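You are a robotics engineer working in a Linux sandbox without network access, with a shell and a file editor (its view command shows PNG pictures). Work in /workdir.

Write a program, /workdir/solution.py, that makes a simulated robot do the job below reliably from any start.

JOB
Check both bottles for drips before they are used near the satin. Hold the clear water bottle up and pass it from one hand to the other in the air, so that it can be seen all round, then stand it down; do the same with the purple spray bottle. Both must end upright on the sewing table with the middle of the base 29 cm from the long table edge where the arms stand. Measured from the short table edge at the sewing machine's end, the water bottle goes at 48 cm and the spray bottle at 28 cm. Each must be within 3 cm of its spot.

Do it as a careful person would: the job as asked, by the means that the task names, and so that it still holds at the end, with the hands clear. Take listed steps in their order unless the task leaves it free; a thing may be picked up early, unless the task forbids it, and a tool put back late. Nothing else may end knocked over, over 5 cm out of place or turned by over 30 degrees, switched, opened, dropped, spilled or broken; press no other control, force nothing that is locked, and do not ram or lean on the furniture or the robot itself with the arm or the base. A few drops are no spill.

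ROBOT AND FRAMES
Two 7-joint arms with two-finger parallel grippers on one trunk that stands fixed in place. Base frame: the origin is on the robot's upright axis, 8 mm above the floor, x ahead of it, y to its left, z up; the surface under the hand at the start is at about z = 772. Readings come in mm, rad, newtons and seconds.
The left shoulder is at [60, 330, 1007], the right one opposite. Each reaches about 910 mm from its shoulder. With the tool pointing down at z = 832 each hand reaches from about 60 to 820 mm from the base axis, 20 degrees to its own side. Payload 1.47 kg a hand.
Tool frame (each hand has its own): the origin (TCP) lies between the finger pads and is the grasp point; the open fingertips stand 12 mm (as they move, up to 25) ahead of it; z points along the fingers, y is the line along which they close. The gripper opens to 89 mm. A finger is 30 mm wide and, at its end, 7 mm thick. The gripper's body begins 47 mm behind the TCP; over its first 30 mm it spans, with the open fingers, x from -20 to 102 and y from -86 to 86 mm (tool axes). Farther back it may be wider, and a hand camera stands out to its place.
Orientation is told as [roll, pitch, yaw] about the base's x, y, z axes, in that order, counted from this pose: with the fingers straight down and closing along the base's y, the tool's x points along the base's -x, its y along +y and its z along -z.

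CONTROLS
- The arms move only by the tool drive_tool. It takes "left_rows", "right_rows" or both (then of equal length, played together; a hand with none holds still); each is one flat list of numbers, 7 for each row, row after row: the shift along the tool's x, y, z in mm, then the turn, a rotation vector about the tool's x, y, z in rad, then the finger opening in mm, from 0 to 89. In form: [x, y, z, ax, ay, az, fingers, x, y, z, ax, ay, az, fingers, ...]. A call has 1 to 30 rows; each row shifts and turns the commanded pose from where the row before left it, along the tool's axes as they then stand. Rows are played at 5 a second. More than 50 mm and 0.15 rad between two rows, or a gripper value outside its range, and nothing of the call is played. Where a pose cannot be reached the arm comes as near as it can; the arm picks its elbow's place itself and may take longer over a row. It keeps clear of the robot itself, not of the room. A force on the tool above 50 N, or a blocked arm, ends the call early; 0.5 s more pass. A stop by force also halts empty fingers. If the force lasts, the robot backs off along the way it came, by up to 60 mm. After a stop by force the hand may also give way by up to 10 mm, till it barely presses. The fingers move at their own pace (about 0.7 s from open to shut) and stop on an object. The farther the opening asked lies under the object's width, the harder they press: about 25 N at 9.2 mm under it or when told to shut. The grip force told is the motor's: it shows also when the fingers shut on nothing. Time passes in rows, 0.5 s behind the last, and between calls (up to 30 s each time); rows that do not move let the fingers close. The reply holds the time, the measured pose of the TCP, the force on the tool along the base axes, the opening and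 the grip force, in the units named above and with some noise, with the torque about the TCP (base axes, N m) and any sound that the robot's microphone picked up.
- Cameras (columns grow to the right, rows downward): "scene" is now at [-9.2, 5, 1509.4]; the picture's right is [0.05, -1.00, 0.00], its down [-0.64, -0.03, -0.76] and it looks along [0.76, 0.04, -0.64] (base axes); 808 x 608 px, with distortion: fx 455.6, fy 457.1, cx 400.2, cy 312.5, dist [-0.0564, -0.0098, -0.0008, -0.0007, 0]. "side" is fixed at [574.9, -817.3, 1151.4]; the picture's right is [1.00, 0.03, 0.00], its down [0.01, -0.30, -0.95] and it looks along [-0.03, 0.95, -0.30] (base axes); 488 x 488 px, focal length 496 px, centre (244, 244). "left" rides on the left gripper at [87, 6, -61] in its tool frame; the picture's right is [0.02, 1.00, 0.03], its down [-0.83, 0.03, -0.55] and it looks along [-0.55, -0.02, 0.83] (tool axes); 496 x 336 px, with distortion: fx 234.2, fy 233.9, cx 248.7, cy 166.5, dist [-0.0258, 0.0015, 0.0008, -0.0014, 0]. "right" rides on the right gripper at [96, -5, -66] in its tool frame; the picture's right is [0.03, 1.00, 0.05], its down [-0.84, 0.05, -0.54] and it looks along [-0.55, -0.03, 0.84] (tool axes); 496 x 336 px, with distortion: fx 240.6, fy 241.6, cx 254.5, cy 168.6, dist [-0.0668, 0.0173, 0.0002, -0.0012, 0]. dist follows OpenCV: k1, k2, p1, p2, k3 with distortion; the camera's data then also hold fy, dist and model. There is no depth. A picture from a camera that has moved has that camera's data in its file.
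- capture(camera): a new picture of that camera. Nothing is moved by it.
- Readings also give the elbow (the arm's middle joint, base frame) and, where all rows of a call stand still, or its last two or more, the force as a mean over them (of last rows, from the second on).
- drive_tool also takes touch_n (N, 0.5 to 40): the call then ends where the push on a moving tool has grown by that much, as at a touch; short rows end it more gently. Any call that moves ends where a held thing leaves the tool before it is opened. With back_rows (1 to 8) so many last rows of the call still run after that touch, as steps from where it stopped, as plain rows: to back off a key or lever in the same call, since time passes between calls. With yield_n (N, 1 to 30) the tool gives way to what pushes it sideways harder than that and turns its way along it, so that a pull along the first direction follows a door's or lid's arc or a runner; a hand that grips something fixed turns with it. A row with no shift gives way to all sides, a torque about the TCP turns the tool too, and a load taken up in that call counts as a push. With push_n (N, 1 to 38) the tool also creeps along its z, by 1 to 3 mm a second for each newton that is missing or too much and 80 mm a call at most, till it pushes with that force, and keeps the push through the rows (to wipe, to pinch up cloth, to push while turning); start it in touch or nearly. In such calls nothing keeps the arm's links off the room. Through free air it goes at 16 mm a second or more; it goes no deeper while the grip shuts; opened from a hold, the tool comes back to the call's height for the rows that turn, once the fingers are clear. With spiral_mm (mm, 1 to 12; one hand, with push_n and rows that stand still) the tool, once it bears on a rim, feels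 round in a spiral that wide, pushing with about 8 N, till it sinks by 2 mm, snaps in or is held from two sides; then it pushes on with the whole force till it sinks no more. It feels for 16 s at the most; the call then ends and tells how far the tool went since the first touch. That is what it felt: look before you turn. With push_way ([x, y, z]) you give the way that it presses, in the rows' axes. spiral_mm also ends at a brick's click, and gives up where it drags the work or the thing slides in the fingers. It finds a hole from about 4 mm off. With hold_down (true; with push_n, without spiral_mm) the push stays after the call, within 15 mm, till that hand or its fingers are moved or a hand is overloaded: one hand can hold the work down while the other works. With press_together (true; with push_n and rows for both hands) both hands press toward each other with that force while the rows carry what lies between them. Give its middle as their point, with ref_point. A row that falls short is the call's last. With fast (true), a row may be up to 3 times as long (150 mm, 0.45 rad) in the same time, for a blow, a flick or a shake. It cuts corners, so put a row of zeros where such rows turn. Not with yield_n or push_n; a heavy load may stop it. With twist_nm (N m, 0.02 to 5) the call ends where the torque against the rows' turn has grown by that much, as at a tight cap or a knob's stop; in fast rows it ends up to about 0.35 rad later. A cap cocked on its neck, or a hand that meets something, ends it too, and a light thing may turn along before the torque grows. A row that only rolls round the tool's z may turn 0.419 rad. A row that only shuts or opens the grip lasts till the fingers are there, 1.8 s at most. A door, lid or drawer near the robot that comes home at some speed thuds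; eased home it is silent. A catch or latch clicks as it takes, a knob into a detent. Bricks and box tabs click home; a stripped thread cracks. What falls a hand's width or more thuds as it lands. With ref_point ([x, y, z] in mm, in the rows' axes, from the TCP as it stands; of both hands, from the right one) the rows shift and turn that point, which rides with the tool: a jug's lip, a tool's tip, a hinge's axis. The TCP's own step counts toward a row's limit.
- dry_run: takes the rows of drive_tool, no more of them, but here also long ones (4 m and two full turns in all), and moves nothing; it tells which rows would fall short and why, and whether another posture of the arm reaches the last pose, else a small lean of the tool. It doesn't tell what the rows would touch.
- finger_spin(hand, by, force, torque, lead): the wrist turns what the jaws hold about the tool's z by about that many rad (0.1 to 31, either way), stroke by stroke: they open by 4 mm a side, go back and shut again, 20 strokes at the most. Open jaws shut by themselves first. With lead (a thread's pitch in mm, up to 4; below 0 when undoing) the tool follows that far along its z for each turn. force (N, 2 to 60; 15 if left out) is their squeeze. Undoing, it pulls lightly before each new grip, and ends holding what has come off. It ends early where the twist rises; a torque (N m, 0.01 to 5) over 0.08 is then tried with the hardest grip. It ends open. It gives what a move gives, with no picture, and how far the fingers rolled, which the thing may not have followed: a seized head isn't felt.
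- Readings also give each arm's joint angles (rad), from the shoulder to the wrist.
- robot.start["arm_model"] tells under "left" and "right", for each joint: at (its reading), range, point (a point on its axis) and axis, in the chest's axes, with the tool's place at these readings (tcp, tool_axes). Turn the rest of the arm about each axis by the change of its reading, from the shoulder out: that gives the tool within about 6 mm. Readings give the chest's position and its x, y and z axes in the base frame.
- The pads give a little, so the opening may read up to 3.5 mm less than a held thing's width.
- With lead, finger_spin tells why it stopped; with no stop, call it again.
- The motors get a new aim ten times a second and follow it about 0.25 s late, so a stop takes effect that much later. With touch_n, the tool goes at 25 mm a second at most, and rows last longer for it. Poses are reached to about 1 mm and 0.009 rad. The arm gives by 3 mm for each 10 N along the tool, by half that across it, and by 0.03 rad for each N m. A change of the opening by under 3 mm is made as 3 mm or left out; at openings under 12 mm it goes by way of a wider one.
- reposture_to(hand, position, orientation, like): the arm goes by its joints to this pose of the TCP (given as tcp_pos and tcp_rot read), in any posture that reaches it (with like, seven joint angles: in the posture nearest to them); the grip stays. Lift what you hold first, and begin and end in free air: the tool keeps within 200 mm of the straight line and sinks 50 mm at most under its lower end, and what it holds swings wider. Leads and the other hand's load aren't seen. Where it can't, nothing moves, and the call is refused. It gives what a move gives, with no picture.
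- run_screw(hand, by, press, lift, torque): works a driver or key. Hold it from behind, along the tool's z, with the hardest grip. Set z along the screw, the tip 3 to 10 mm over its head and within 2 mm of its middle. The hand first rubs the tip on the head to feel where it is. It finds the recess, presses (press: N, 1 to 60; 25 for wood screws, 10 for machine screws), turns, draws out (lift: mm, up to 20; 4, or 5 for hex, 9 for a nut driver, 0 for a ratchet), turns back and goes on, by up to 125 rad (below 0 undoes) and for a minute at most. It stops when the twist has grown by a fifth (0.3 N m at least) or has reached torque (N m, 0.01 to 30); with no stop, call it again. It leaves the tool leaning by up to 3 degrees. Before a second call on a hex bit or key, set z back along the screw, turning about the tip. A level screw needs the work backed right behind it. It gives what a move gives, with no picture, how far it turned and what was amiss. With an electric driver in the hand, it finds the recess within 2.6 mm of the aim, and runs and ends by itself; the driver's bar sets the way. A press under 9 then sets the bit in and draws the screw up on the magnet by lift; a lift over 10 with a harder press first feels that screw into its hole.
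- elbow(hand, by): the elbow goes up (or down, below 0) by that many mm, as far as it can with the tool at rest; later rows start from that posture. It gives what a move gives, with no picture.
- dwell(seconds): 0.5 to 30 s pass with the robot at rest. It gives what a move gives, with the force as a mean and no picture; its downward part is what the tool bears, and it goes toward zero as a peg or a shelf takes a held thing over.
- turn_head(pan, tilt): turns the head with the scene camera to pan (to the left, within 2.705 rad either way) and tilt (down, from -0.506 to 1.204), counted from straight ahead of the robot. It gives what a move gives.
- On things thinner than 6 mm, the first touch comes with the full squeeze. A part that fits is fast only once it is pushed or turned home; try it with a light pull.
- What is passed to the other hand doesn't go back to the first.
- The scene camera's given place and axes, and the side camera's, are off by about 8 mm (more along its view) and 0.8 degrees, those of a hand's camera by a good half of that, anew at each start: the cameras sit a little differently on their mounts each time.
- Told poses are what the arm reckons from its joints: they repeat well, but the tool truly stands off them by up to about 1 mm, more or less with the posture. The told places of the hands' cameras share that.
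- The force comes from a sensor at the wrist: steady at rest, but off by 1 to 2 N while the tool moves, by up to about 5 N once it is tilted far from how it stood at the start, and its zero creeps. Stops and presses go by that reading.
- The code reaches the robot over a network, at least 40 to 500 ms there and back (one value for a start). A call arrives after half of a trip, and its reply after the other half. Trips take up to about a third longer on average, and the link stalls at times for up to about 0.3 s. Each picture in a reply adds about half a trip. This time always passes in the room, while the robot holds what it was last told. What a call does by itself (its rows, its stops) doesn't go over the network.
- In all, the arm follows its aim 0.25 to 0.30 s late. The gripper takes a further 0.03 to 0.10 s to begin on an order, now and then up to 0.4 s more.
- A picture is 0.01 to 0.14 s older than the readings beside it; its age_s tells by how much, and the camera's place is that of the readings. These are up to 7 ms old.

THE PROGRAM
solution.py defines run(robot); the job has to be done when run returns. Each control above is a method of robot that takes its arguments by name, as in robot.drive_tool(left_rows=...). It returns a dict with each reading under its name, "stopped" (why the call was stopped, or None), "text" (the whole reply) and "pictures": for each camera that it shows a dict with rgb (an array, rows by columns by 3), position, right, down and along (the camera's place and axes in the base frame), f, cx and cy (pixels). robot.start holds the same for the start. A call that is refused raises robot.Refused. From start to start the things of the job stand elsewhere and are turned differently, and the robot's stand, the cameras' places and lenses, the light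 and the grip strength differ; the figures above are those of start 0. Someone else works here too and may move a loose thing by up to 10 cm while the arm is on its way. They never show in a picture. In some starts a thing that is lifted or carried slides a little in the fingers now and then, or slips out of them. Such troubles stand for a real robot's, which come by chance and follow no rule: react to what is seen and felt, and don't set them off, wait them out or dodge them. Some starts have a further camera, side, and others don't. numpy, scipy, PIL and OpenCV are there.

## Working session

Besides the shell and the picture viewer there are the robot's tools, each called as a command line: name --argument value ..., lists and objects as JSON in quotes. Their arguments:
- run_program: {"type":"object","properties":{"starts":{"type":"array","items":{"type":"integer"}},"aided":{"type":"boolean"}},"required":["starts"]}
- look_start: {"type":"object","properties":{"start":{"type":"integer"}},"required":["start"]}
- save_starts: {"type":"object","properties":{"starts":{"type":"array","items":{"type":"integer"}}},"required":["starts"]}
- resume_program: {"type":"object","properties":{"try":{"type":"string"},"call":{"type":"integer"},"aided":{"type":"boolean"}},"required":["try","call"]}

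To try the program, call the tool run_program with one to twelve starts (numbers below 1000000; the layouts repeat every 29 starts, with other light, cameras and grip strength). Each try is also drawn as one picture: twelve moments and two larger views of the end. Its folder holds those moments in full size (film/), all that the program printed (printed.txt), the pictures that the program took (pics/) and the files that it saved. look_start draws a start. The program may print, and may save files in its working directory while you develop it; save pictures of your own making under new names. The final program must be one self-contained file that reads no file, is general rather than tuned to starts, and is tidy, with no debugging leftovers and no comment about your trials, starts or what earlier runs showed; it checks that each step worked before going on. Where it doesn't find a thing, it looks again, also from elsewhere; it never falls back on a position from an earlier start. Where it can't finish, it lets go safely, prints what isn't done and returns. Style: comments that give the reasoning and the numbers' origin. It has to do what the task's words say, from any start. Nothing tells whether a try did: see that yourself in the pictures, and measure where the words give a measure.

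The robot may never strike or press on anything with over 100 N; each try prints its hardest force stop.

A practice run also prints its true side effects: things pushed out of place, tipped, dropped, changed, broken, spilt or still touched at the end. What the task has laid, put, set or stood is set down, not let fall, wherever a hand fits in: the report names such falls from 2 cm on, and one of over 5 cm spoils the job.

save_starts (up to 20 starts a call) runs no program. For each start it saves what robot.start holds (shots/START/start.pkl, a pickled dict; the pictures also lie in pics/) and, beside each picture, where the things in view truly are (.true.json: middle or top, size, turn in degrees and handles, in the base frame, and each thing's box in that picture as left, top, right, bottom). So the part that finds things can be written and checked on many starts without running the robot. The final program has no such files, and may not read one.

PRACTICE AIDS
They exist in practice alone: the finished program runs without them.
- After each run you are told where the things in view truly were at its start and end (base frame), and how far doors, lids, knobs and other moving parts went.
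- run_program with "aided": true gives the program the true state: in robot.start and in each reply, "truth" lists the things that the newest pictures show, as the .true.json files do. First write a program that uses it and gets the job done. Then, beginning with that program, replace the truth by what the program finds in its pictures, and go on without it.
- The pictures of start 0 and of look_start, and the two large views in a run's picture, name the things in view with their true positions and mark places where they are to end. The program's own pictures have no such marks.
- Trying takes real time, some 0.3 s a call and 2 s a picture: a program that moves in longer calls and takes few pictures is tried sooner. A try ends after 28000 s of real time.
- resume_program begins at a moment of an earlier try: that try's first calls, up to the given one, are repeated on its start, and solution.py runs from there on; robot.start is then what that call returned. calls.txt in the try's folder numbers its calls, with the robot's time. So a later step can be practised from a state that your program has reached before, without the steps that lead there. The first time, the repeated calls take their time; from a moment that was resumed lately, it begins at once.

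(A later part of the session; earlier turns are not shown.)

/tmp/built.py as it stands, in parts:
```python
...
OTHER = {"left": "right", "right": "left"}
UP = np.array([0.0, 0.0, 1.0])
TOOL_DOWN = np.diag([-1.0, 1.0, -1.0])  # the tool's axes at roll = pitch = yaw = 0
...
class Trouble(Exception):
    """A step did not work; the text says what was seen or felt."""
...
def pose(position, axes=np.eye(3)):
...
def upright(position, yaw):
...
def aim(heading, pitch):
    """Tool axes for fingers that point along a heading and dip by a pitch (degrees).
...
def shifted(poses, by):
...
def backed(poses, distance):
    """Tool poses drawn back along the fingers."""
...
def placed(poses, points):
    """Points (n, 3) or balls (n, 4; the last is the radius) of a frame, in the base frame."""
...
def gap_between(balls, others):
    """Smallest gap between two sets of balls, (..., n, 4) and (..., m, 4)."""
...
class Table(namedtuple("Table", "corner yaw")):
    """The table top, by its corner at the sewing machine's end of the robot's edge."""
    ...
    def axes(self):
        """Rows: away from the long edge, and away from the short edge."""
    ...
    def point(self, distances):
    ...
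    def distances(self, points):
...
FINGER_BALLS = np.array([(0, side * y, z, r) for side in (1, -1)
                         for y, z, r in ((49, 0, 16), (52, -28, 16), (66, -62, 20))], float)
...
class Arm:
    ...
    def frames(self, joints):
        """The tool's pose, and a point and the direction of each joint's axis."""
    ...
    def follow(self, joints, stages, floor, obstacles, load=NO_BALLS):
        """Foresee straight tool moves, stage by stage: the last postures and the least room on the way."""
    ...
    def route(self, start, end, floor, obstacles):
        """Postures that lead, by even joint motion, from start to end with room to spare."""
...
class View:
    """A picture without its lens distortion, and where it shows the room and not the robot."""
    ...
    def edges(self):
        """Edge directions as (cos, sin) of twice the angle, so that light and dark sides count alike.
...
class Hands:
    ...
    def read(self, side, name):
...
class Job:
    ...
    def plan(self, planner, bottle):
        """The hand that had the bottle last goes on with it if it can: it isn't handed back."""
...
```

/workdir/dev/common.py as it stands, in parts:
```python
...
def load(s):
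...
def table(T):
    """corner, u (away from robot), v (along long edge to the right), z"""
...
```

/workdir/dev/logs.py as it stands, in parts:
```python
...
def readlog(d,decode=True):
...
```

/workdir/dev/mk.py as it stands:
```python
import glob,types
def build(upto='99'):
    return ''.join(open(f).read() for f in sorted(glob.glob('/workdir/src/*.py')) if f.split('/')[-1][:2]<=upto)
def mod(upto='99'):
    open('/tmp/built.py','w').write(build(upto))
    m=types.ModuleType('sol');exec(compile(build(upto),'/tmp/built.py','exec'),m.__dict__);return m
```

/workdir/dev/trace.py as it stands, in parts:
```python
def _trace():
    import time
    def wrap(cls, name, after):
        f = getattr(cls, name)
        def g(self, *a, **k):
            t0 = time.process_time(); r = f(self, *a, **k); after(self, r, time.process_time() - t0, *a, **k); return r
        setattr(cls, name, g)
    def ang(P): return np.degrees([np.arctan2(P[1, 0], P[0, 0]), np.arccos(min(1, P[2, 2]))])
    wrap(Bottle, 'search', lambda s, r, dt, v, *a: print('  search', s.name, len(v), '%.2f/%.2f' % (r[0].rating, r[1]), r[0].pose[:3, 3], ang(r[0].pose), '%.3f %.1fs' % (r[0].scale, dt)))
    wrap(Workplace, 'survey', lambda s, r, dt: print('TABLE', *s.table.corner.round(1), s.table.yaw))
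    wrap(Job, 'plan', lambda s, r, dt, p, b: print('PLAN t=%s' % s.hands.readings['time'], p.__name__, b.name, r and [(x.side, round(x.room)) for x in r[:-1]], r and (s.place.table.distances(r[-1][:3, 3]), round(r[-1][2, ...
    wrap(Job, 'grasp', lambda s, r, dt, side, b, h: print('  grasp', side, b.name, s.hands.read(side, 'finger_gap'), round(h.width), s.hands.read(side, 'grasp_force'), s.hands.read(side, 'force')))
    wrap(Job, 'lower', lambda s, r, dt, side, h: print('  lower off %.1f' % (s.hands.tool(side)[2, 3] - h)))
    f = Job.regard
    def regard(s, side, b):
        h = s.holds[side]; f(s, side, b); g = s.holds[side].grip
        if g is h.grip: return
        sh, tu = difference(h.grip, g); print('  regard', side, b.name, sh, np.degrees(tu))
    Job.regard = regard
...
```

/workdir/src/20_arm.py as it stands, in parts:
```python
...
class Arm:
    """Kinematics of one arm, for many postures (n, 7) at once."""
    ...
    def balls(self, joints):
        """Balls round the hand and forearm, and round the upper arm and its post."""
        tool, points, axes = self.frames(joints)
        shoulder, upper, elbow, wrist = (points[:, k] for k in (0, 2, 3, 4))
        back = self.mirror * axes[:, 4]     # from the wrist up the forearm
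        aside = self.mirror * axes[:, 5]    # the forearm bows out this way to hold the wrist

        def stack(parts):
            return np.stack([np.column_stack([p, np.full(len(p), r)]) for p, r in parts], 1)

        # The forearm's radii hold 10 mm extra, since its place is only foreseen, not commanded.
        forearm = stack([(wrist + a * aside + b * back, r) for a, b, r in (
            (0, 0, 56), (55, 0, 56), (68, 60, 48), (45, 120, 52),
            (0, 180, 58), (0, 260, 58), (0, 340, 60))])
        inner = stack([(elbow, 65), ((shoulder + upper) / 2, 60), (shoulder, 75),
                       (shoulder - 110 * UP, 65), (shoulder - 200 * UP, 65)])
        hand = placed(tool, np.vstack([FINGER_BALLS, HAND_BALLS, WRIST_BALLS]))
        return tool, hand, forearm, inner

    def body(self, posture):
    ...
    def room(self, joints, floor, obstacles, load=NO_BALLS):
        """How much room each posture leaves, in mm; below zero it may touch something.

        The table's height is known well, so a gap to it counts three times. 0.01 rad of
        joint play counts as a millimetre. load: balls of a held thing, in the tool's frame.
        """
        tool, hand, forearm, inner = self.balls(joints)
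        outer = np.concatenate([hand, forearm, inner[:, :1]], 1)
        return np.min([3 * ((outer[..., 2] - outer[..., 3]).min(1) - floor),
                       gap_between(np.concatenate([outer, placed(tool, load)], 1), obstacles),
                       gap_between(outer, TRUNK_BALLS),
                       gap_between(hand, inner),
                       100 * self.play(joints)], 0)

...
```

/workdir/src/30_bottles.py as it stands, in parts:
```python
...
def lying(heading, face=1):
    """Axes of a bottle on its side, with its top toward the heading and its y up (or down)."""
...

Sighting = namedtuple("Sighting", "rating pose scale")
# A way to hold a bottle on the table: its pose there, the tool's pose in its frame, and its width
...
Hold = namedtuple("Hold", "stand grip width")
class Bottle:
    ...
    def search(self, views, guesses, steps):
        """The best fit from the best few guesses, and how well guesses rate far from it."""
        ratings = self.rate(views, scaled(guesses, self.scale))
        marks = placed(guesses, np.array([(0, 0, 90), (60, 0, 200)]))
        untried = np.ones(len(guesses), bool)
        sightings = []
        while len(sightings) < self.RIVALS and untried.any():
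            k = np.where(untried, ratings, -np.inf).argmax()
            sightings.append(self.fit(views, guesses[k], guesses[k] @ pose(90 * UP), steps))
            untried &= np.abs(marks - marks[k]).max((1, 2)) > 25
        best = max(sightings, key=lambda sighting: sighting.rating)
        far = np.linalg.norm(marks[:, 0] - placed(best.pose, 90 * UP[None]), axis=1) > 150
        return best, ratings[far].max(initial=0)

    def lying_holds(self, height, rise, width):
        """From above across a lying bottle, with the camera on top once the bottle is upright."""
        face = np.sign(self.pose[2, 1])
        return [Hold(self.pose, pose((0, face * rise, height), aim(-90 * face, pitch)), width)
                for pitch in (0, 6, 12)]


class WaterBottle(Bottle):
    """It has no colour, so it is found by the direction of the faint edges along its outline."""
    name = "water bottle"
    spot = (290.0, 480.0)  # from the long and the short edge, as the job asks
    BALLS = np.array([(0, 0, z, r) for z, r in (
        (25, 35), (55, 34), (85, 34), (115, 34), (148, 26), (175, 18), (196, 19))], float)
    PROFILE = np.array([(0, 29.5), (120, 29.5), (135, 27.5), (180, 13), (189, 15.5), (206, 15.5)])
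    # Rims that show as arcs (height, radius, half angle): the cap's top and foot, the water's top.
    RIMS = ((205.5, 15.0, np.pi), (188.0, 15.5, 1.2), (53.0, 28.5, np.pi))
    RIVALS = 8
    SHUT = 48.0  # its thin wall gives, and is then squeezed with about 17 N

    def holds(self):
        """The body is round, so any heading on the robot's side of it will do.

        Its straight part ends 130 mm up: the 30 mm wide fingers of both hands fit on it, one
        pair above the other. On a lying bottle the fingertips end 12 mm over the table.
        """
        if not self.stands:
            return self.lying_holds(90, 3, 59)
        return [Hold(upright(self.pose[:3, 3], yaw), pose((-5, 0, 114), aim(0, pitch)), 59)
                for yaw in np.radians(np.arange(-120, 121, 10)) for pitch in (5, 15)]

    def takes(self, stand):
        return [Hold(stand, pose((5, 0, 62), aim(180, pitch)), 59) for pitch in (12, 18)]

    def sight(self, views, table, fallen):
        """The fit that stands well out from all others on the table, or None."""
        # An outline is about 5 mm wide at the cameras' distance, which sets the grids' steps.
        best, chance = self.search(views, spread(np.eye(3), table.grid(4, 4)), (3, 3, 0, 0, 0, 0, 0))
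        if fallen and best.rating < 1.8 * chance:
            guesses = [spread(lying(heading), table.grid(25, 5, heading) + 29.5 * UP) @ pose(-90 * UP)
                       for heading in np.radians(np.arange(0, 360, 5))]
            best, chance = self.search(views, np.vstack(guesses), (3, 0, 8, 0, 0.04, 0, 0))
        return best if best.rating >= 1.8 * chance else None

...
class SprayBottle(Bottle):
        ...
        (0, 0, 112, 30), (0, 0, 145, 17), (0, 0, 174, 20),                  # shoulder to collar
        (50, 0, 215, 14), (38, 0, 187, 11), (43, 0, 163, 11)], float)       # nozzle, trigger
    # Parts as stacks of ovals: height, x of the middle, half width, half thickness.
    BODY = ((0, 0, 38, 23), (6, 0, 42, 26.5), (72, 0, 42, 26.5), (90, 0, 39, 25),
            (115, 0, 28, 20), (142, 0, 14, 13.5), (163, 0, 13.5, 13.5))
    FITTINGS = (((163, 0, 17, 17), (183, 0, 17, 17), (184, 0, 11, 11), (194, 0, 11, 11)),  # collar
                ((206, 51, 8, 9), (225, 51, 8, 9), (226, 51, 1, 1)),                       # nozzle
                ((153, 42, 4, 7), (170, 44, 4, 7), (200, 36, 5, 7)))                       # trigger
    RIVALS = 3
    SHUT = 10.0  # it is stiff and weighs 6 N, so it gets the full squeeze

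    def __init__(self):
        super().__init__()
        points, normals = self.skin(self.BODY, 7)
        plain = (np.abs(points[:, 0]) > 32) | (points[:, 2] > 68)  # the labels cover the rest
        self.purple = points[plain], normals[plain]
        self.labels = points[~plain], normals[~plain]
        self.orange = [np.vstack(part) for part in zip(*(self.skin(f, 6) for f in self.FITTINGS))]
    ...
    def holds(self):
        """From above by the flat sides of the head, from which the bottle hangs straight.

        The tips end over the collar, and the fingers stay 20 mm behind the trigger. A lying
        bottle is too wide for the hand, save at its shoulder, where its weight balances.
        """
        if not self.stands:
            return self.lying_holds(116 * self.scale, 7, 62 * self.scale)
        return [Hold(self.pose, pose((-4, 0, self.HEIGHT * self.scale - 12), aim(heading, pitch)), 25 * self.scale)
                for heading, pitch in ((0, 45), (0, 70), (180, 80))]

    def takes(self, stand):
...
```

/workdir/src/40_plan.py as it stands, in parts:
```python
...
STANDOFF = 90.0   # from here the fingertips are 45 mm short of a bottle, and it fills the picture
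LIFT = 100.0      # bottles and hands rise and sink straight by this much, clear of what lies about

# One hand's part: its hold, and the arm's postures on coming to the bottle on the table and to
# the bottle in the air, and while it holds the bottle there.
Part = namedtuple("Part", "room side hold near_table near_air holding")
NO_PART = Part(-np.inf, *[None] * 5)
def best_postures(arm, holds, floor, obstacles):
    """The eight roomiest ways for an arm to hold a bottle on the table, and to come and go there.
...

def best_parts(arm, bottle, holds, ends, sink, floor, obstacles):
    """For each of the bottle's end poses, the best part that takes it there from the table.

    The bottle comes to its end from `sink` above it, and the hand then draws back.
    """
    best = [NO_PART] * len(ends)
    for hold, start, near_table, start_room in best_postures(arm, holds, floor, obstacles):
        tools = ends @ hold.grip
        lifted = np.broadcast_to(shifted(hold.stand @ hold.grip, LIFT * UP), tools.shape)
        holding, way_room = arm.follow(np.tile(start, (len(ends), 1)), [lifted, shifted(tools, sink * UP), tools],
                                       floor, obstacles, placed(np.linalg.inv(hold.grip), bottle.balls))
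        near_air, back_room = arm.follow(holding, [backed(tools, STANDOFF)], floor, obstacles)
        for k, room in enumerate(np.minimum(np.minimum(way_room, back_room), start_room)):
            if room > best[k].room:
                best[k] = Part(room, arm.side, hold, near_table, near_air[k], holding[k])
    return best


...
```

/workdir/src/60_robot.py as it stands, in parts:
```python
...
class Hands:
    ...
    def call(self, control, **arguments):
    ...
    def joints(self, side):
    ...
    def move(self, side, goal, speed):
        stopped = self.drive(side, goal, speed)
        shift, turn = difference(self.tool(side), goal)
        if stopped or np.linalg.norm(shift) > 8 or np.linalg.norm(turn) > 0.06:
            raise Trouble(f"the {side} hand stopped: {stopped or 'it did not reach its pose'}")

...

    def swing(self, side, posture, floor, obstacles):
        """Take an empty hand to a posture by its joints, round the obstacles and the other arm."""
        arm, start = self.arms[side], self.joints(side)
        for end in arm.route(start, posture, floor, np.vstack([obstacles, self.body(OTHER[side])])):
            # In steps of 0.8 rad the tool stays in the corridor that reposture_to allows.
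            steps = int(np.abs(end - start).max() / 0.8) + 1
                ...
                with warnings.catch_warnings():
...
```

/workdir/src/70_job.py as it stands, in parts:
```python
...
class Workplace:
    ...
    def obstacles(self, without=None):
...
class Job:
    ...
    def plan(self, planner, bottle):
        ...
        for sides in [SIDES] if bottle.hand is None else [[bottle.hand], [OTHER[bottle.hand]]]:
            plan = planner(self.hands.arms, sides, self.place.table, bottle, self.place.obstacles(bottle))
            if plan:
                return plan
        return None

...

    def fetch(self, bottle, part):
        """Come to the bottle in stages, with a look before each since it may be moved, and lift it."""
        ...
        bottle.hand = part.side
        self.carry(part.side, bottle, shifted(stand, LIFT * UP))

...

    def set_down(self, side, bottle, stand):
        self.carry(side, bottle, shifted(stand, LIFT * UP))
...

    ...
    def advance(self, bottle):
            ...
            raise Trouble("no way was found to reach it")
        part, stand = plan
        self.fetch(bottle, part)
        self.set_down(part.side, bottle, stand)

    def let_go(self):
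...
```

```bash
cd /workdir && python - <<'E'
p='src/20_arm.py';s=open(p).read()
s=s.replace('''        inner = stack([(elbow, 65), ((shoulder + upper) / 2, 60), (shoulder, 75),
                       (shoulder - 110 * UP, 65), (shoulder - 200 * UP, 65)])
''','''        # The elbow's and the shoulder's housings are drums along their joints' axes.
        inner = stack([(elbow + way * 55 * axes[:, 3], 62) for way in (1, -1)]
                      + [(shoulder + way * 80 * axes[:, 1], 72) for way in (1, 0, -1)]
                      + [((shoulder + upper) / 2, 62), (shoulder - 110 * UP, 65), (shoulder - 200 * UP, 65)])
''').replace("inner[:, :1]","inner[:, :2]")
open(p,'w').write(s)
E
cd dev; python t3.py; cat > t4.py <<'E'
from logs import *;from mk import *;S=mod()
ims=[]
for d,f,i in (('007_start15','07_137s',95),('007_start22','06_111s',80)):
    st,log=readlog('../runs/'+d);A={h:S.Arm(st,h) for h in S.SIDES};r=log[i-1][2]
    p=[r['pictures']['scene'] for n,k,r in log if 'scene' in r['pictures']][0];p['rgb']=cv2.resize(cv2.imread(f'../runs/{d}/film/{f}.png'),p['rgb'].shape[1::-1]);p['dist']=np.zeros(5)
    v=S.View('scene',p,np.vstack([A[h].body(np.array(r[h+'_joint angles'])) for h in S.SIDES]),np.zeros(6))
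    im=v.rgb.copy();im[...,0]*=0.6+0.4*v.clear;ims.append(im)
cv2.imwrite('/tmp/a.png',cv2.resize(np.hstack(ims),None,fx=.8,fy=.8))
E
python t4.py
```

```text
93 (13, (22, 10))
96 (6, (22, 10))
97 (-7, (15, 12))
98 (-27, (15, 12))
105 (-27, (15, 12))
/005_start1 (34, (22, 11)); 005_start10 (69, (6, 6)); 005_start11 (68, (6, 6)); 005_start12 (70, (6, 6)); /005_start2 (69, (6, 6)); /005_start3 (29, (15, 13)); /005_start4 (29, (8, 6)); /005_start5 (71, (6, 6)); /005_start6 (-2, (22, 6)); /005_start7 (70, (6, 6)); /005_start8 (69, (6, 6)); /005_start9 (64, (6, 6)); /006_start1 (73, (6, 6)); 006_start11 (73, (6, 6)); /006_start8 (28, (22, 10)); 007_start13 (69, (6, 6)); 007_start14 (59, (0, 6)); 007_start15 (-27, (15, 12)); 007_start16 (69, (6, 6)); 007_start17 (-7, (22, 11)); 007_start18 (71, (6, 6)); 007_start19 (55, (0, 6)); 007_start20 (26, (8, 6)); 007_start21 (71, (6, 6)); 007_start22 (71, (6, 6)); [ WARN:0@0.884] global loadsave.cpp:1063 imwrite_ Unsupported depth image for selected encoder is fallbacked to CV_8U.
```

View /tmp/a.png

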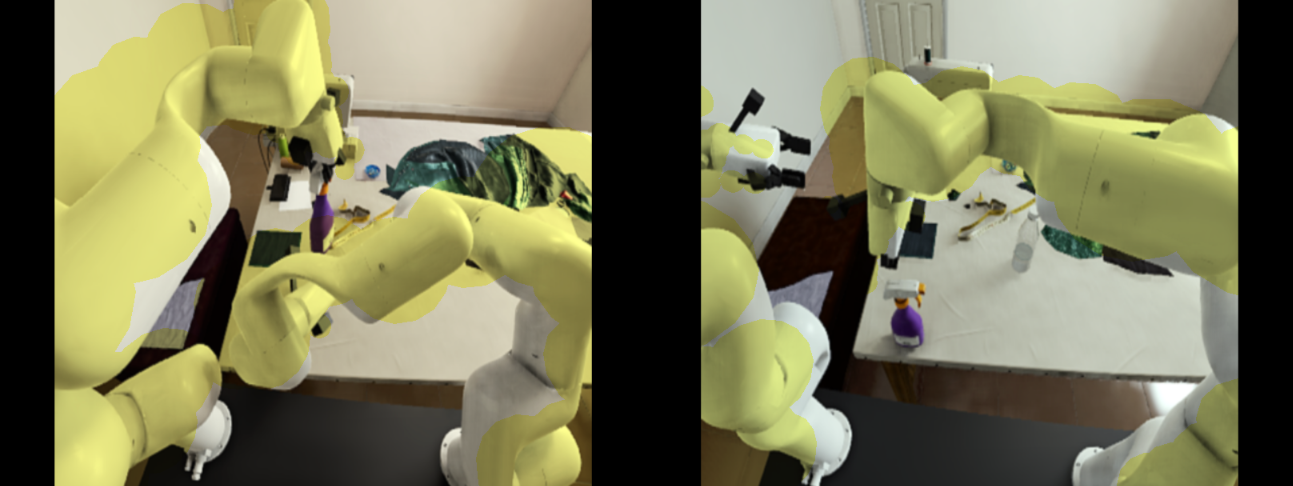

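```bash
cd /workdir && python - <<'E'
p='src/40_plan.py';s=open(p).read()
a=s.index('def best_parts')
s=s[:a]+'''def best_parts(arm, bottle, holds, ends, floor, obstacles, lift=LIFT, sink=0):
    """For each of the bottle's end poses, the best part that takes it there from the table.

    The bottle rises by lift, goes straight to sink above its end and down; the hand draws back.
    """
    best = [NO_PART] * len(ends)
    for hold, start, near_table, start_room in best_postures(arm, holds, floor, obstacles):
        tools = ends @ hold.grip
        lifted, lift_room = arm.follow(start[None], [shifted(hold.stand @ hold.grip, lift * UP)[None]], floor, obstacles)
        holding, way_room = arm.follow(np.repeat(lifted, len(ends), 0), [shifted(tools, sink * UP), tools],
                                       floor, obstacles, placed(np.linalg.inv(hold.grip), bottle.balls))
        near_air, back_room = arm.follow(holding, [backed(tools, STANDOFF)], floor, obstacles)
        for k, room in enumerate(np.minimum(np.minimum(way_room, back_room), min(start_room, *lift_room))):
            if room > best[k].room:
                best[k] = Part(room, arm.side, hold, near_table, near_air[k], holding[k])
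    return best


def all_round(position):
    return np.array([upright(position, yaw) for yaw in np.radians(np.arange(0, 360, 15))])


def plan_pass(hands, side, table, bottle, obstacles):
    """Ways to pass the bottle from this hand: a score, both hands' parts and its pose in the air."""
    giver, taker = hands.arms[side], hands.arms[OTHER[side]]
    # The bottle is held up over the bare part of the table, well inside its edges. By choice it
    # is not held very high, and the taking hand points across the robot, toward the other arm.
    options = list(itertools.product((180, 280, 380, 480), (160, 230, 300), np.radians((-30, 0, 30, 60, 90))))
    for grip, width in bottle.takes():
        heading = np.arctan2(grip[1, 2], grip[0, 2])
        airs = np.array([upright(table.point((250, along)) + height * UP, taker.mirror * (turn - np.pi / 2) - heading)
                         for along, height, turn in options])
        # Where the bottles are fetched, small things up to 20 mm high lie about.
        giving = best_parts(giver, bottle, bottle.holds(), airs, table.height + 20,
                            np.vstack([obstacles, hands.body(taker.side)]))
        if max(part.room for part in giving) <= 0:
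            continue
        taking = best_parts(taker, bottle, [Hold(stand, grip, width) for stand in all_round(table.point(bottle.spot))],
                            airs, table.height, np.vstack([obstacles, hands.body(giver.side)]))
        for (along, height, turn), air, give, take in zip(options, airs, giving, taking):
            if min(give.room, take.room) > 0:
                # The fingers pass close by design; the rest of the two arms has to stay apart.
                room = min(give.room, take.room, *(
                    gap_between(giver.body(a)[len(FINGER_BALLS):], taker.body(b)[len(FINGER_BALLS):]) for a, b in (
                        (give.holding, take.near_air), (give.holding, take.holding), (give.near_air, take.holding))))
                if room > 0:
                    yield min(room, 40) - height / 20 - 3 * abs(turn) - abs(along - 380) / 100, (give, take, air)


def plan_move(hands, side, table, bottle, obstacles):
    """Ways for this hand to stand the bottle on its spot: a score, its part and the bottle's pose."""
    stands = all_round(table.point(bottle.spot))
    parts = best_parts(hands.arms[side], bottle, bottle.holds(), stands, table.height,
                       np.vstack([obstacles, hands.body(OTHER[side])]), LIFT, LIFT)
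    return [(part.room, (part, stand)) for part, stand in zip(parts, stands) if part.room > 0]


'''
open(p,'w').write(s)
p='src/30_bottles.py';s=open(p).read()
s=s.replace('''    def takes(self, stand):
        return [Hold(stand, pose((5, 0, 62), aim(180, pitch)), 59) for pitch in (12, 18)]
''','''    def takes(self):
        """The second hand's grips and their widths: it dips enough for its wrist to clear the table."""
        return [(pose((5, 0, 62), aim(180, 15)), 59)]
''').replace('''    def takes(self, stand):
        return [Hold(stand, pose((12 * way, 0, 75), aim(90 + 90 * way, 8)), 53 * self.scale) for way in (-1, 1)]
''','''    def takes(self):
        """The second hand's grips and their widths: on the body's wide faces, from behind or before."""
        return [(pose((12 * way, 0, 70), aim(90 + 90 * way, 8)), 53 * self.scale) for way in (-1, 1)]
''')
open(p,'w').write(s)
p='src/70_job.py';s=open(p).read()
s=s.replace('''            plan = planner(self.hands.arms, sides, self.place.table, bottle, self.place.obstacles(bottle))
            if plan:
                return plan
''','''            ways = [way for side in sides
                    for way in planner(self.hands, side, self.place.table, bottle, self.place.obstacles(bottle))]
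            if ways:
                return max(ways, key=lambda way: way[0])[1]
''')
open(p,'w').write(s)
p='src/60_robot.py';s=open(p).read()
a=s.index('    def swing')
s=s[:a]+'''    def reposture(self, side, posture):
        tool = self.arms[side].frames(posture[None])[0][0]
        with warnings.catch_warnings():
            warnings.simplefilter("ignore")  # with level fingers, any of the equal sets of angles does
            angles = Rotation.from_matrix(tool[:3, :3] @ TOOL_DOWN).as_euler("xyz")
        try:
            stopped = self.call("reposture_to", hand=side, position=tool[:3, 3].tolist(),
                                orientation=angles.tolist(), like=posture.tolist())["stopped"]
        except Trouble:
            self.move(side, tool, 150)  # over a short step, the straight way is much the same
        else:
            if stopped:
                raise Trouble(f"the {side} arm {stopped}")

    def swing(self, side, posture, floor, obstacles):
        """Take an empty hand to a posture by its joints, round the obstacles and the other arm."""
        start = self.joints(side)
        for end in self.arms[side].route(start, posture, floor, np.vstack([obstacles, self.body(OTHER[side])])):
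            # In steps of 0.8 rad the tool stays in the corridor that reposture_to allows.
            for step in np.linspace(start, end, int(np.abs(end - start).max() / 0.8) + 2)[1:]:
                self.reposture(side, step)
            start = end


'''
s=s.replace('''f"the {side} hand stopped: {stopped or 'it did not reach its pose'}"''','''f"the {side} hand {stopped or 'did not reach its pose'}"''')
open(p,'w').write(s)
E
cd dev; cat > t5.py <<'E'
from logs import *;import glob
np.set_printoptions(precision=1,suppress=True,linewidth=200)
for d in sorted(glob.glob('../runs/007*'))[:5]:
    st,log=readlog(d,False);last=None
    for n,k,r in log:
        if 'time' in r: last=r
        if n=='capture' and k['camera']=='scene' and all(abs(last[h+'_tcp_pos'][2]-1171)<4 and abs(last[h+'_tcp_pos'][0]-408)<5 for h in('left','right')): print(d[-2:],np.array(last['left_joint angles']),np.array(last['right_joint angles']))
E
python t5.py
```

```text
13 [ 0.7 -0.9 -1.   2.2  0.5  1.3 -1.5] [ 0.4 -0.8 -0.6  2.4  0.8  1.2 -1.6]
13 [ 0.5 -0.8 -1.   2.2  0.6  1.4 -1.6] [-0.8 -0.6  0.2  2.4  1.3  1.8 -1.9]
13 [-0.8 -0.3  0.   2.1  1.1  1.9 -2. ] [-0.7 -0.6  0.2  2.4  1.2  1.7 -1.9]
13 [-1.  -0.3  0.1  2.1  1.1  1.9 -2. ] [ 0.1 -0.7 -0.4  2.4  1.   1.3 -1.7]
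14 [ 0.3 -0.6 -0.9  2.2  0.8  1.5 -1.8] [ 0.5 -0.9 -0.7  2.4  0.7  1.1 -1.5]
14 [-0.4 -0.3 -0.4  2.2  1.   1.8 -1.9] [-0.2 -0.6 -0.2  2.4  1.1  1.5 -1.8]
14 [ 1.3 -0.7 -1.6  1.7 -2.6 -1.3  1.5] [-2.4  1.   2.4  2.5  0.6  1.  -1.4]
14 [ 0.5 -0.7 -0.9  2.2  0.6  1.4 -1.6] [ 1.2 -0.6 -1.3  2.  -2.4 -1.1  1.5]
15 [ 0.5 -0.7 -0.9  2.2  0.6  1.4 -1.6] [ 0.6 -0.9 -0.7  2.5  0.7  1.1 -1.5]
15 [ 0.5 -0.8 -1.   2.2  0.6  1.4 -1.6] [ 1.2 -0.5 -1.3  2.  -2.4 -1.1  1.5]
15 [-0.7 -0.3 -0.1  2.1  1.   1.9 -2. ] [-0.8 -0.6  0.2  2.4  1.3  1.8 -1.9]
15 [ 0.6 -0.8 -1.   2.2  0.6  1.3 -1.6] [ 0.4 -0.8 -0.6  2.4  0.8  1.2 -1.6]
15 [ 0.5 -0.7 -0.9  2.2  0.6  1.4 -1.6] [ 1.2 -0.6 -1.3  2.  -2.4 -1.1  1.5]
16 [ 0.4 -0.7 -0.9  2.2  0.7  1.5 -1.7] [ 0.3 -0.7 -0.5  2.4  0.9  1.2 -1.6]
16 [-0.4 -0.3 -0.3  2.2  1.   1.8 -2. ] [-0.3 -0.6 -0.1  2.4  1.1  1.6 -1.8]
16 [ 0.7 -0.9 -1.   2.2  0.5  1.3 -1.5] [-2.4  1.   2.4  2.5  0.5  0.9 -1.3]
16 [ 0.7 -0.9 -1.   2.2  0.5  1.3 -1.5] [ 1.2 -0.6 -1.3  2.  -2.4 -1.1  1.5]
17 [ 0.5 -0.8 -1.   2.2  0.6  1.4 -1.6] [ 0.5 -0.8 -0.6  2.4  0.8  1.1 -1.5]
17 [-0.1 -0.4 -0.6  2.2  0.9  1.7 -1.9] [ 0.6 -0.9 -0.7  2.5  0.7  1.1 -1.5]
17 [ 0.1 -0.5 -0.7  2.2  0.9  1.6 -1.8] [-0.6 -0.6  0.1  2.4  1.2  1.7 -1.9]
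17 [ 0.1 -0.5 -0.7  2.2  0.9  1.6 -1.8] [-0.6 -0.6  0.1  2.4  1.2  1.7 -1.9]
17 [-0.9 -0.3  0.1  2.1  1.1  1.9 -2. ] [-0.6 -0.6  0.1  2.4  1.2  1.7 -1.9]
17 [-1.3 -0.3  0.3  2.1  1.1  2.  -2.1] [ 1.1 -0.5 -1.3  2.  -2.4 -1.2  1.4]
```

```bash
cd /workdir && python - <<'E'
p='src/40_plan.py';s=open(p).read()
a=s.index('    # The bottle is held up over');b=s.index('def plan_move')
s=s[:a]+'''    takes = [bottle.take(stand) for stand in all_round(table.point(bottle.spot))]
    heading = np.arctan2(takes[0].grip[1, 2], takes[0].grip[0, 2])
    # The bottle is held up over the bare part of the table, well inside its edges. By choice it
    # is not held very high, and the taking hand points across the robot, toward the other arm.
    options = list(itertools.product((180, 280, 380, 480), (160, 230, 300), np.radians((-30, 0, 30, 60, 90))))
    airs = np.array([upright(table.point((250, along)) + height * UP, taker.mirror * (turn - np.pi / 2) - heading)
                     for along, height, turn in options])
    # Where the bottles are fetched, small things up to 20 mm high lie about.
    giving = best_parts(giver, bottle, bottle.holds(), airs, table.height + 20,
                        np.vstack([obstacles, hands.body(taker.side)]))
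    taking = best_parts(taker, bottle, takes, airs, table.height, np.vstack([obstacles, hands.body(giver.side)]))
    for (along, height, turn), air, give, take in zip(options, airs, giving, taking):
        if min(give.room, take.room) > 0:
            # The fingers pass close by design; the rest of the two arms has to stay apart.
            meetings = (give.holding, take.near_air), (give.holding, take.holding), (give.near_air, take.holding)
            apart = min(gap_between(giver.body(one)[len(FINGER_BALLS):], taker.body(other)[len(FINGER_BALLS):])
                        for one, other in meetings)
            room = min(give.room, take.room, apart, AMPLE)
            if room > 0:
                yield room - height / 20 - 3 * abs(turn) - abs(along - 380) / 100, (give, take, air)


'''+s[b:]
s=s.replace('''
# One hand's part''','''AMPLE = 40.0      # more room than this round an arm is no further gain

# One hand's part''',1)
open(p,'w').write(s)
p='src/30_bottles.py';s=open(p).read()
s=s.replace('''    def takes(self):
        """The second hand's grips and their widths: it dips enough for its wrist to clear the table."""
        return [(pose((5, 0, 62), aim(180, 15)), 59)]
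''','''    def take(self, stand):
        """The second hand's hold: the fingers dip enough for the wrist to clear the table."""
        return Hold(stand, pose((5, 0, 62), aim(180, 15)), 59)
''').replace('''    def takes(self):
        """The second hand's grips and their widths: on the body's wide faces, from behind or before."""
        return [(pose((12 * way, 0, 70), aim(90 + 90 * way, 8)), 53 * self.scale) for way in (-1, 1)]
''','''    def take(self, stand):
        """The second hand's hold: on the wide faces, from behind, so its camera misses the trigger."""
        return Hold(stand, pose((-12, 0, 75), aim(0, 8)), 53 * self.scale)
''').replace("((0, 45), (0, 70), (180, 80))","((0, 45), (0, 70), (180, 85), (180, 65))")
open(p,'w').write(s)
E
cd dev; cat > tplan.py <<'E'
from mk import *;from common import *;import time,sys,types
S=mod();np.set_printoptions(precision=0,suppress=True,linewidth=200)
mode=sys.argv[1];rng=np.random.default_rng(1)
for s in map(int,sys.argv[2:]):
    d,T=load(s);C,u,v,z=table(T);tb=S.Table(np.r_[C,z],np.arctan2(u[1],u[0]))
    d['left_joint angles']=[0.5,-0.75,-0.95,2.2,0.6,1.4,-1.6];d['right_joint angles']=[0.45,-0.8,-0.6,2.4,0.8,1.15,-1.55]
    J=S.Job(types.SimpleNamespace(start=d));W=J.place;W.table=tb;w,p=W.bottles
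    w.pose=S.upright([*T['water bottle']['centre'][:2],z],0)
    t=T['small spray bottle'];p.scale=t['size'][2]/230;p.pose=S.upright([*t['centre'][:2],z],np.radians(t['yaw']+180))@S.pose([-8.5,0,0])
    hd=lambda T:int(np.degrees(np.arctan2(T[1,2]+T[1,0],T[0,2]+T[0,0])))
    o=[]
    for b in(w,p):
        t0=time.time()
        if mode=='moved':
            while 1:
                a=rng.uniform(0,6.28);P=S.shifted(b.pose,[100*np.cos(a),100*np.sin(a),0])@S.upright(0,rng.uniform(-3,3)*(b is p))
                if tb.distances(P[:3,3]).min()>30: break
            b.pose=P
        if mode=='lying':
            while 1:
                a=rng.uniform(0,6.28);uv=rng.uniform((40,40),(600 if b is w else 450,650));b.pose=S.pose(tb.point(uv)+28*S.UP,S.lying(a,rng.choice([-1,1])))@S.pose(-100*S.UP)
                if S.gap_between(S.placed(b.pose,b.balls),W.obstacles(b))>0: break
            o.append(f'{b.name[:5]} {uv} {np.degrees(a):.0f}')
            for k in range(3):
                x=J.plan(S.plan_move,b)
                o.append(x and (x[0].side[0],round(x[0].room),'up' if x[1][2,2]>.9 else 'lie'))
                if not x or x[1][2,2]>.9: break
                b.pose=x[1];b.hand=x[0].side
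            o.append(f'{time.time()-t0:.1f}s |');b.pose=S.upright(tb.point(b.spot),0);continue
        P=J.plan(S.plan_pass,b)
        if not P: o.append(f'NONE {tb.distances(b.pose[:3,3])} move {J.plan(S.plan_move,b) is not None}|');b.pose=S.upright(tb.point(b.spot),0);continue
        g,t,air=P
        o.append(f'{g.side[0]} {g.room:.0f} {t.room:.0f} v{tb.distances(air[:3,3])[1]:.0f} h{air[2,3]-z:.0f} g {hd(g.hold.stand@g.hold.grip)} {hd(air@g.hold.grip)} t {hd(air@t.hold.grip)} {hd(t.hold.stand@t.hold.grip)} {time.time()-t0:.0f}s |')
        b.pose=t.hold.stand
    print(s,*o)
E
export OMP_NUM_THREADS=1 OPENBLAS_NUM_THREADS=1; (python tplan.py plain $(seq 0 28) > /tmp/p1 2>&1 &  python tplan.py moved $(seq 0 28) > /tmp/p2 2>&1; wait); cat /tmp/p1; grep -e NONE -e Error /tmp/p2; awk '{printf "%s %s %s %s; ", $3,$4,$16,$17}' /tmp/p2
```

```text
0 l 46 58 v480 h300 g 10 -60 t 119 104 4s | r 42 42 v380 h160 g 83 90 t -89 -105 3s |
1 l 42 63 v480 h230 g 10 -60 t 119 104 4s | l 53 43 v380 h160 g -97 0 t 0 -30 2s |
2 l 43 63 v480 h230 g -80 -89 t 90 120 4s | r 42 42 v380 h160 g 90 90 t -89 -105 3s |
3 l 39 63 v480 h160 g 0 -60 t 119 89 4s | r 44 44 v380 h160 g 86 90 t -89 -120 3s |
4 l 74 63 v380 h160 g -50 -89 t 90 89 3s | l 48 49 v380 h160 g -87 0 t 0 -15 2s |
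5 l 51 63 v280 h160 g -70 -89 t 90 104 4s | r 44 44 v380 h160 g 89 90 t -89 -105 3s |
6 l 58 58 v380 h230 g -59 -89 t 90 120 4s | r 43 43 v380 h160 g 93 90 t -89 -90 3s |
7 l 59 63 v380 h160 g -59 -89 t 90 104 4s | r 44 44 v380 h160 g 86 90 t -89 -120 3s |
8 l 81 63 v380 h160 g -59 -89 t 90 104 4s | r 45 45 v380 h160 g 89 90 t -89 -90 3s |
9 l 72 63 v380 h160 g -59 -89 t 90 104 4s | r 46 46 v380 h160 g 85 90 t -89 -105 3s |
10 l 39 63 v380 h230 g 0 -60 t 119 89 4s | r 41 41 v380 h160 g 85 90 t -89 -105 3s |
11 l 47 47 v380 h230 g -70 -89 t 90 104 3s | r 43 43 v380 h160 g 84 90 t -89 -105 3s |
12 l 62 63 v380 h160 g -59 -89 t 90 89 4s | r 46 46 v380 h160 g 93 90 t -89 -105 3s |
13 l 76 63 v380 h160 g -70 -89 t 90 120 4s | r 43 43 v380 h160 g 94 90 t -89 -90 3s |
14 l 40 63 v480 h230 g 10 -60 t 119 89 4s | r 42 42 v380 h160 g 83 90 t -89 -105 3s |
15 l 59 61 v380 h160 g -80 -89 t 90 104 4s | l 49 40 v180 h160 g -87 30 t 30 0 3s |
16 l 40 63 v480 h160 g 0 -89 t 90 89 4s | l 52 43 v380 h160 g -91 0 t 0 -30 3s |
17 l 46 63 v480 h230 g -70 -89 t 90 89 3s | r 43 43 v380 h160 g 84 90 t -89 -120 3s |
18 l 64 63 v380 h160 g -59 -89 t 90 104 4s | r 44 44 v380 h160 g 93 90 t -89 -120 4s |
19 l 40 61 v480 h160 g 0 -60 t 119 104 4s | l 80 54 v280 h160 g -96 0 t 0 -45 3s |
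20 l 29 53 v480 h160 g 10 -60 t 119 104 4s | r 45 45 v380 h160 g 89 90 t -89 -105 3s |
21 l 67 55 v380 h160 g -80 -89 t 90 89 4s | r 42 42 v380 h160 g 92 90 t -89 -135 3s |
22 l 73 63 v380 h160 g -59 -89 t 90 74 4s | r 44 44 v380 h160 g 92 90 t -89 -120 3s |
23 l 39 63 v480 h230 g 19 -60 t 119 120 4s | l 52 46 v380 h160 g -91 0 t 0 -30 3s |
24 l 67 63 v380 h160 g -70 -89 t 90 120 4s | r 45 45 v380 h160 g 92 90 t -89 -105 3s |
25 l 57 50 v480 h160 g -59 -119 t 60 74 4s | r 45 45 v380 h160 g 89 90 t -89 -105 3s |
26 l 57 40 v380 h160 g -70 -119 t 60 120 4s | l 53 50 v380 h160 g -86 0 t 0 -15 3s |
27 l 42 54 v380 h230 g -59 -89 t 90 120 4s | r 43 43 v380 h160 g 89 90 t -89 -120 3s |
28 l 65 57 v380 h160 g -80 -89 t 90 104 4s | r 44 44 v380 h160 g 89 90 t -89 -135 3s |
41 44 42 42; 36 63 41 41; 37 63 42 42; 45 63 44 44; 73 63 49 49; 45 63 83 60; 54 58 51 50; 60 63 35 44; 80 63 45 45; 85 63 37 45; 32 63 40 40; 39 47 66 56; 60 63 46 46; 74 63 51 40; 34 43 42 42; 59 61 51 40; 42 31 27 42; 67 41 17 10; 49 63 44 44; 32 63 42 42; 58 21 45 45; 67 55 42 42; 80 63 33 41; 44 63 52 46; 67 63 53 48; 45 50 45 45; 44 40 19 24; 47 63 52 40; 65 57 44 44; 
```

```bash
cd /workdir && python - <<'E'
p='src/40_plan.py';s=open(p).read()
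s=s.replace('''    # The bottle is held up over the bare part of the table, well inside its edges. By choice it
    # is not held very high, and the taking hand points across the robot, toward the other arm.
''','''    # The bottle is held up over the bare part of the table, well inside its edges. With no turn,
    # the taking hand points across the robot, toward the other arm.
''').replace('''            if room > 0:
                yield room - height / 20 - 3 * abs(turn) - abs(along - 380) / 100, (give, take, air)
''','''            # By choice: not very high, little turned, and a bottle's length from the other bottle.
            beside = min(gap_between(np.append(table.point((250, along)), 0)[None], obstacles), 200)
            if room > 0:
                yield room - height / 20 - 3 * abs(turn) + beside / 20, (give, take, air)
''')
a=s.index('def plan_move')
s=s[:a]+'''def plan_move(hands, side, table, bottle, obstacles):
    """Ways for this hand to stand the bottle on its spot: a score, its part and the bottle's pose.

    Tried in turn: the plain way, a way high over the other bottle, and for a bottle that lies
    too far off, a leaning hand. If that can't stand it up, it lays it down nearer to the robot.
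    """
    stands = all_round(table.point(bottle.spot))
    attempts = [(bottle.holds(), stands)]
    if not bottle.stands:
        leaning = bottle.lying_holds((-35, -15, 6, 35), (-10, 0, 10))
        centred = shifted(bottle.pose, -np.append(placed(bottle.pose, MIDDLE[None])[0, :2], table.height))
        nearer = np.vstack([all_round(table.point((200, along)))[::3] @ centred for along in (180, 330, 630)])
        attempts += [(leaning, stands), (leaning, nearer)]
    obstacles = np.vstack([obstacles, hands.body(OTHER[side])])
    for rank, ((holds, ends), lift) in enumerate(itertools.product(attempts, (LIFT, 3 * LIFT))):
        for part, end in zip(best_parts(hands.arms[side], bottle, holds, ends, table.height, obstacles, lift, lift), ends):
            if part.room > 0:
                yield min(part.room, AMPLE) - 12 * rank, (part, lift, end)


'''
open(p,'w').write(s)
p='src/30_bottles.py';s=open(p).read()
a=s.index('    def lying_holds');b=s.index('class WaterBottle')
s=s[:a]+'''    def lying_holds(self, pitches=(0, 6, 12), leans=(0,)):
        """From above across a lying bottle; the hand leans toward its top by a pitch, and aside.

        The camera is on the top's side, unless the pitch would bring it down on the bottle.
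        """
        face = np.sign(self.pose[2, 1])
        height, rise, width = self.scale * np.array(self.WAIST)
        return [Hold(self.pose, pose((0, face * rise, height), aim(lean - 90 * face, pitch))
                     @ upright(0, np.pi * (pitch > 15)), width) for pitch in pitches for lean in leans]


'''+s[b:]
s=s.replace("self.lying_holds(90, 3, 59)","self.lying_holds()").replace("self.lying_holds(116 * self.scale, 7, 62 * self.scale)","self.lying_holds()")
s=s.replace('''        pair above the other. On a lying bottle the fingertips end 12 mm over the table.
''','''        pair above the other.
''').replace(''' behind the trigger. A lying
        bottle is too wide for the hand, save at its shoulder, where its weight balances.
''',''' behind the trigger.
''')
s=s.replace('''    RIVALS = 8
''','''    # Where it is held when it lies: how far up its axis, how far over that (so that the fingertips
    # stay a centimetre off the table), and its width there.
    WAIST = (90, 3, 59)
    RIVALS = 8   # how many of the best guesses are fitted
''').replace('''    RIVALS = 3
''','''    WAIST = (116, 7, 62)  # lying, it is too wide for the hand save at the shoulder, where it balances
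    RIVALS = 3
''')
s=s.replace("Sighting = namedtuple",'MIDDLE = 90 * UP  # about that of either bottle, in its frame\nSighting = namedtuple')
s=s.replace("pose(90 * UP)","pose(MIDDLE)").replace("90 * UP[None]","MIDDLE[None]").replace("np.array([(0, 0, 90), (60, 0, 200)])","np.array([MIDDLE, (60, 0, 200)])").replace("pose(-90 * UP)","pose(-MIDDLE)")
open(p,'w').write(s)
p='src/70_job.py';s=open(p).read()
s=s.replace('''        part, stand = plan
        self.fetch(bottle, part)
        self.set_down(part.side, bottle, stand)
''','''        part, lift, end = plan
        self.fetch(bottle, part, lift)
        self.set_down(part.side, bottle, end, lift)
''').replace("def fetch(self, bottle, part):","def fetch(self, bottle, part, lift=LIFT):").replace("bottle, shifted(stand, LIFT * UP))","bottle, shifted(stand, lift * UP))").replace("def set_down(self, side, bottle, stand):","def set_down(self, side, bottle, stand, lift=LIFT):")
open(p,'w').write(s)
p='dev/trace.py';s=open(p).read()
s=s.replace("for x in r[:-1]]","if isinstance(x, Part) else x for x in r[:-1]]");open(p,'w').write(s)
p='dev/tplan.py';s=open(p).read()
s=s.replace("x[1]","x[2]").replace("round(x[0].room),","round(x[0].room),x[1],");open(p,'w').write(s)
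E
cd dev; export OMP_NUM_THREADS=1 OPENBLAS_NUM_THREADS=1; (python tplan.py plain $(seq 0 2 28) > /tmp/p1 2>&1 &  python tplan.py lying $(seq 0 19) > /tmp/p2 2>&1; wait); cat /tmp/p1 /tmp/p2
```

```text
0 l 46 58 v480 h300 g 10 -60 t 119 104 4s | r 44 61 v280 h160 g 83 90 t -89 -105 3s |
2 l 43 63 v480 h230 g -80 -89 t 90 120 4s | r 41 61 v180 h160 g 90 90 t -89 -105 3s |
4 l 68 63 v280 h160 g -50 -89 t 90 89 3s | l 33 52 v180 h160 g -87 30 t 30 -15 2s |
6 l 56 63 v480 h230 g -70 -89 t 90 104 4s | r 63 61 v280 h160 g 93 60 t -119 -105 3s |
8 l 78 63 v480 h160 g -59 -89 t 90 104 4s | r 69 61 v280 h160 g 89 60 t -119 -105 3s |
10 l 39 63 v380 h230 g 0 -60 t 119 89 4s | r 49 61 v280 h160 g 85 90 t -89 -105 3s |
12 l 55 63 v480 h160 g -40 -89 t 90 89 4s | r 50 61 v280 h160 g 93 90 t -89 -105 3s |
14 l 40 63 v480 h230 g 10 -60 t 119 89 4s | r 61 61 v280 h160 g 83 90 t -89 -105 3s |
16 l 40 63 v480 h160 g 0 -89 t 90 89 4s | l 83 54 v180 h160 g -91 0 t 0 -30 3s |
18 l 54 63 v480 h160 g -40 -89 t 90 104 4s | r 57 59 v280 h160 g 93 90 t -89 -120 4s |
20 l 29 53 v480 h160 g 10 -60 t 119 104 4s | r 55 61 v180 h160 g 89 90 t -89 -105 3s |
22 l 73 63 v280 h160 g -59 -89 t 90 74 4s | r 62 61 v280 h160 g 92 90 t -89 -120 3s |
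24 l 56 63 v480 h160 g -70 -89 t 90 120 4s | r 58 61 v280 h160 g 92 90 t -89 -105 3s |
26 l 57 40 v380 h160 g -70 -119 t 60 120 4s | l 83 51 v180 h160 g -86 30 t 30 -15 3s |
28 l 67 57 v480 h160 g -80 -89 t 90 104 4s | r 62 56 v280 h160 g 89 90 t -89 -105 3s |
0 water [572. 128.] 184 ('l', 15, 100.0, 'up') 1.8s | spray [214. 545.] 112 ('r', 0, 100.0, 'lie') ('r', 50, 300.0, 'up') 11.2s |
1 water [348.  57.] 147 ('l', 9, 100.0, 'up') 3.9s | spray [226. 122.] 109 ('l', 38, 100.0, 'up') 6.9s |
2 water [187. 498.] 73 ('r', 44, 100.0, 'up') 9.0s | spray [239. 638.] 101 ('r', 29, 300.0, 'up') 6.7s |
3 water [343. 209.] 261 ('l', 45, 100.0, 'up') 8.8s | spray [438. 355.] 58 ('r', 40, 100.0, 'up') 7.4s |
4 water [475. 414.] 224 ('r', 41, 100.0, 'up') 4.3s | spray [ 56. 362.] 330 ('l', 50, 100.0, 'up') 9.4s |
5 water [399. 560.] 22 ('r', 45, 100.0, 'up') 4.0s | spray [147. 552.] 213 ('r', 23, 300.0, 'up') 7.9s |
6 water [462. 130.] 184 ('l', 30, 100.0, 'up') 4.5s | spray [118.  90.] 289 ('r', 41, 100.0, 'up') 9.1s |
7 water [ 44. 434.] 99 ('r', 30, 100.0, 'up') 8.2s | spray [383. 212.] 259 ('l', 56, 100.0, 'up') 7.9s |
8 water [491. 628.] 230 ('r', 23, 100.0, 'up') 4.2s | spray [ 50. 451.] 212 ('l', 56, 100.0, 'up') 9.1s |
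9 water [470. 169.] 88 ('l', 19, 100.0, 'up') 3.2s | spray [ 66. 544.] 299 ('r', 25, 100.0, 'up') 8.2s |
10 water [217. 462.] 135 ('r', 45, 100.0, 'up') 7.7s | spray [202.  44.] 64 ('l', 43, 100.0, 'up') 8.2s |
11 water [ 99. 426.] 152 ('r', 38, 100.0, 'up') 9.2s | spray [263. 160.] 123 ('l', 36, 100.0, 'up') 8.3s |
12 water [467. 466.] 93 ('l', 19, 100.0, 'up') 5.5s | spray [280. 552.] 164 None 1.3s |
13 water [291. 264.] 131 ('r', 43, 100.0, 'up') 9.7s | spray [123. 213.] 39 ('l', 42, 100.0, 'up') 9.5s |
14 water [363. 633.] 113 ('r', 45, 100.0, 'up') 5.3s | spray [323. 345.] 330 ('r', 17, 100.0, 'up') 8.3s |
15 water [314. 170.] 28 ('l', 45, 100.0, 'up') 8.8s | spray [362. 220.] 182 ('l', 51, 100.0, 'up') 8.0s |
16 water [334. 131.] 277 ('l', 45, 100.0, 'up') 7.5s | spray [161. 557.] 145 ('r', 46, 300.0, 'up') 9.6s |
17 water [451. 155.] 45 ('l', 4, 100.0, 'lie') ('l', 45, 100.0, 'lie') ('l', 45, 100.0, 'lie') 10.6s | spray [385. 278.] 83 ('l', 55, 100.0, 'up') 6.3s |
18 water [390. 463.] 351 ('r', 45, 100.0, 'up') 8.7s | spray [202. 614.] 111 ('r', 49, 300.0, 'up') 9.8s |
19 water [593. 503.] 72 None 0.7s | spray [196. 273.] 231 ('l', 57, 100.0, 'up') 10.0s |
```

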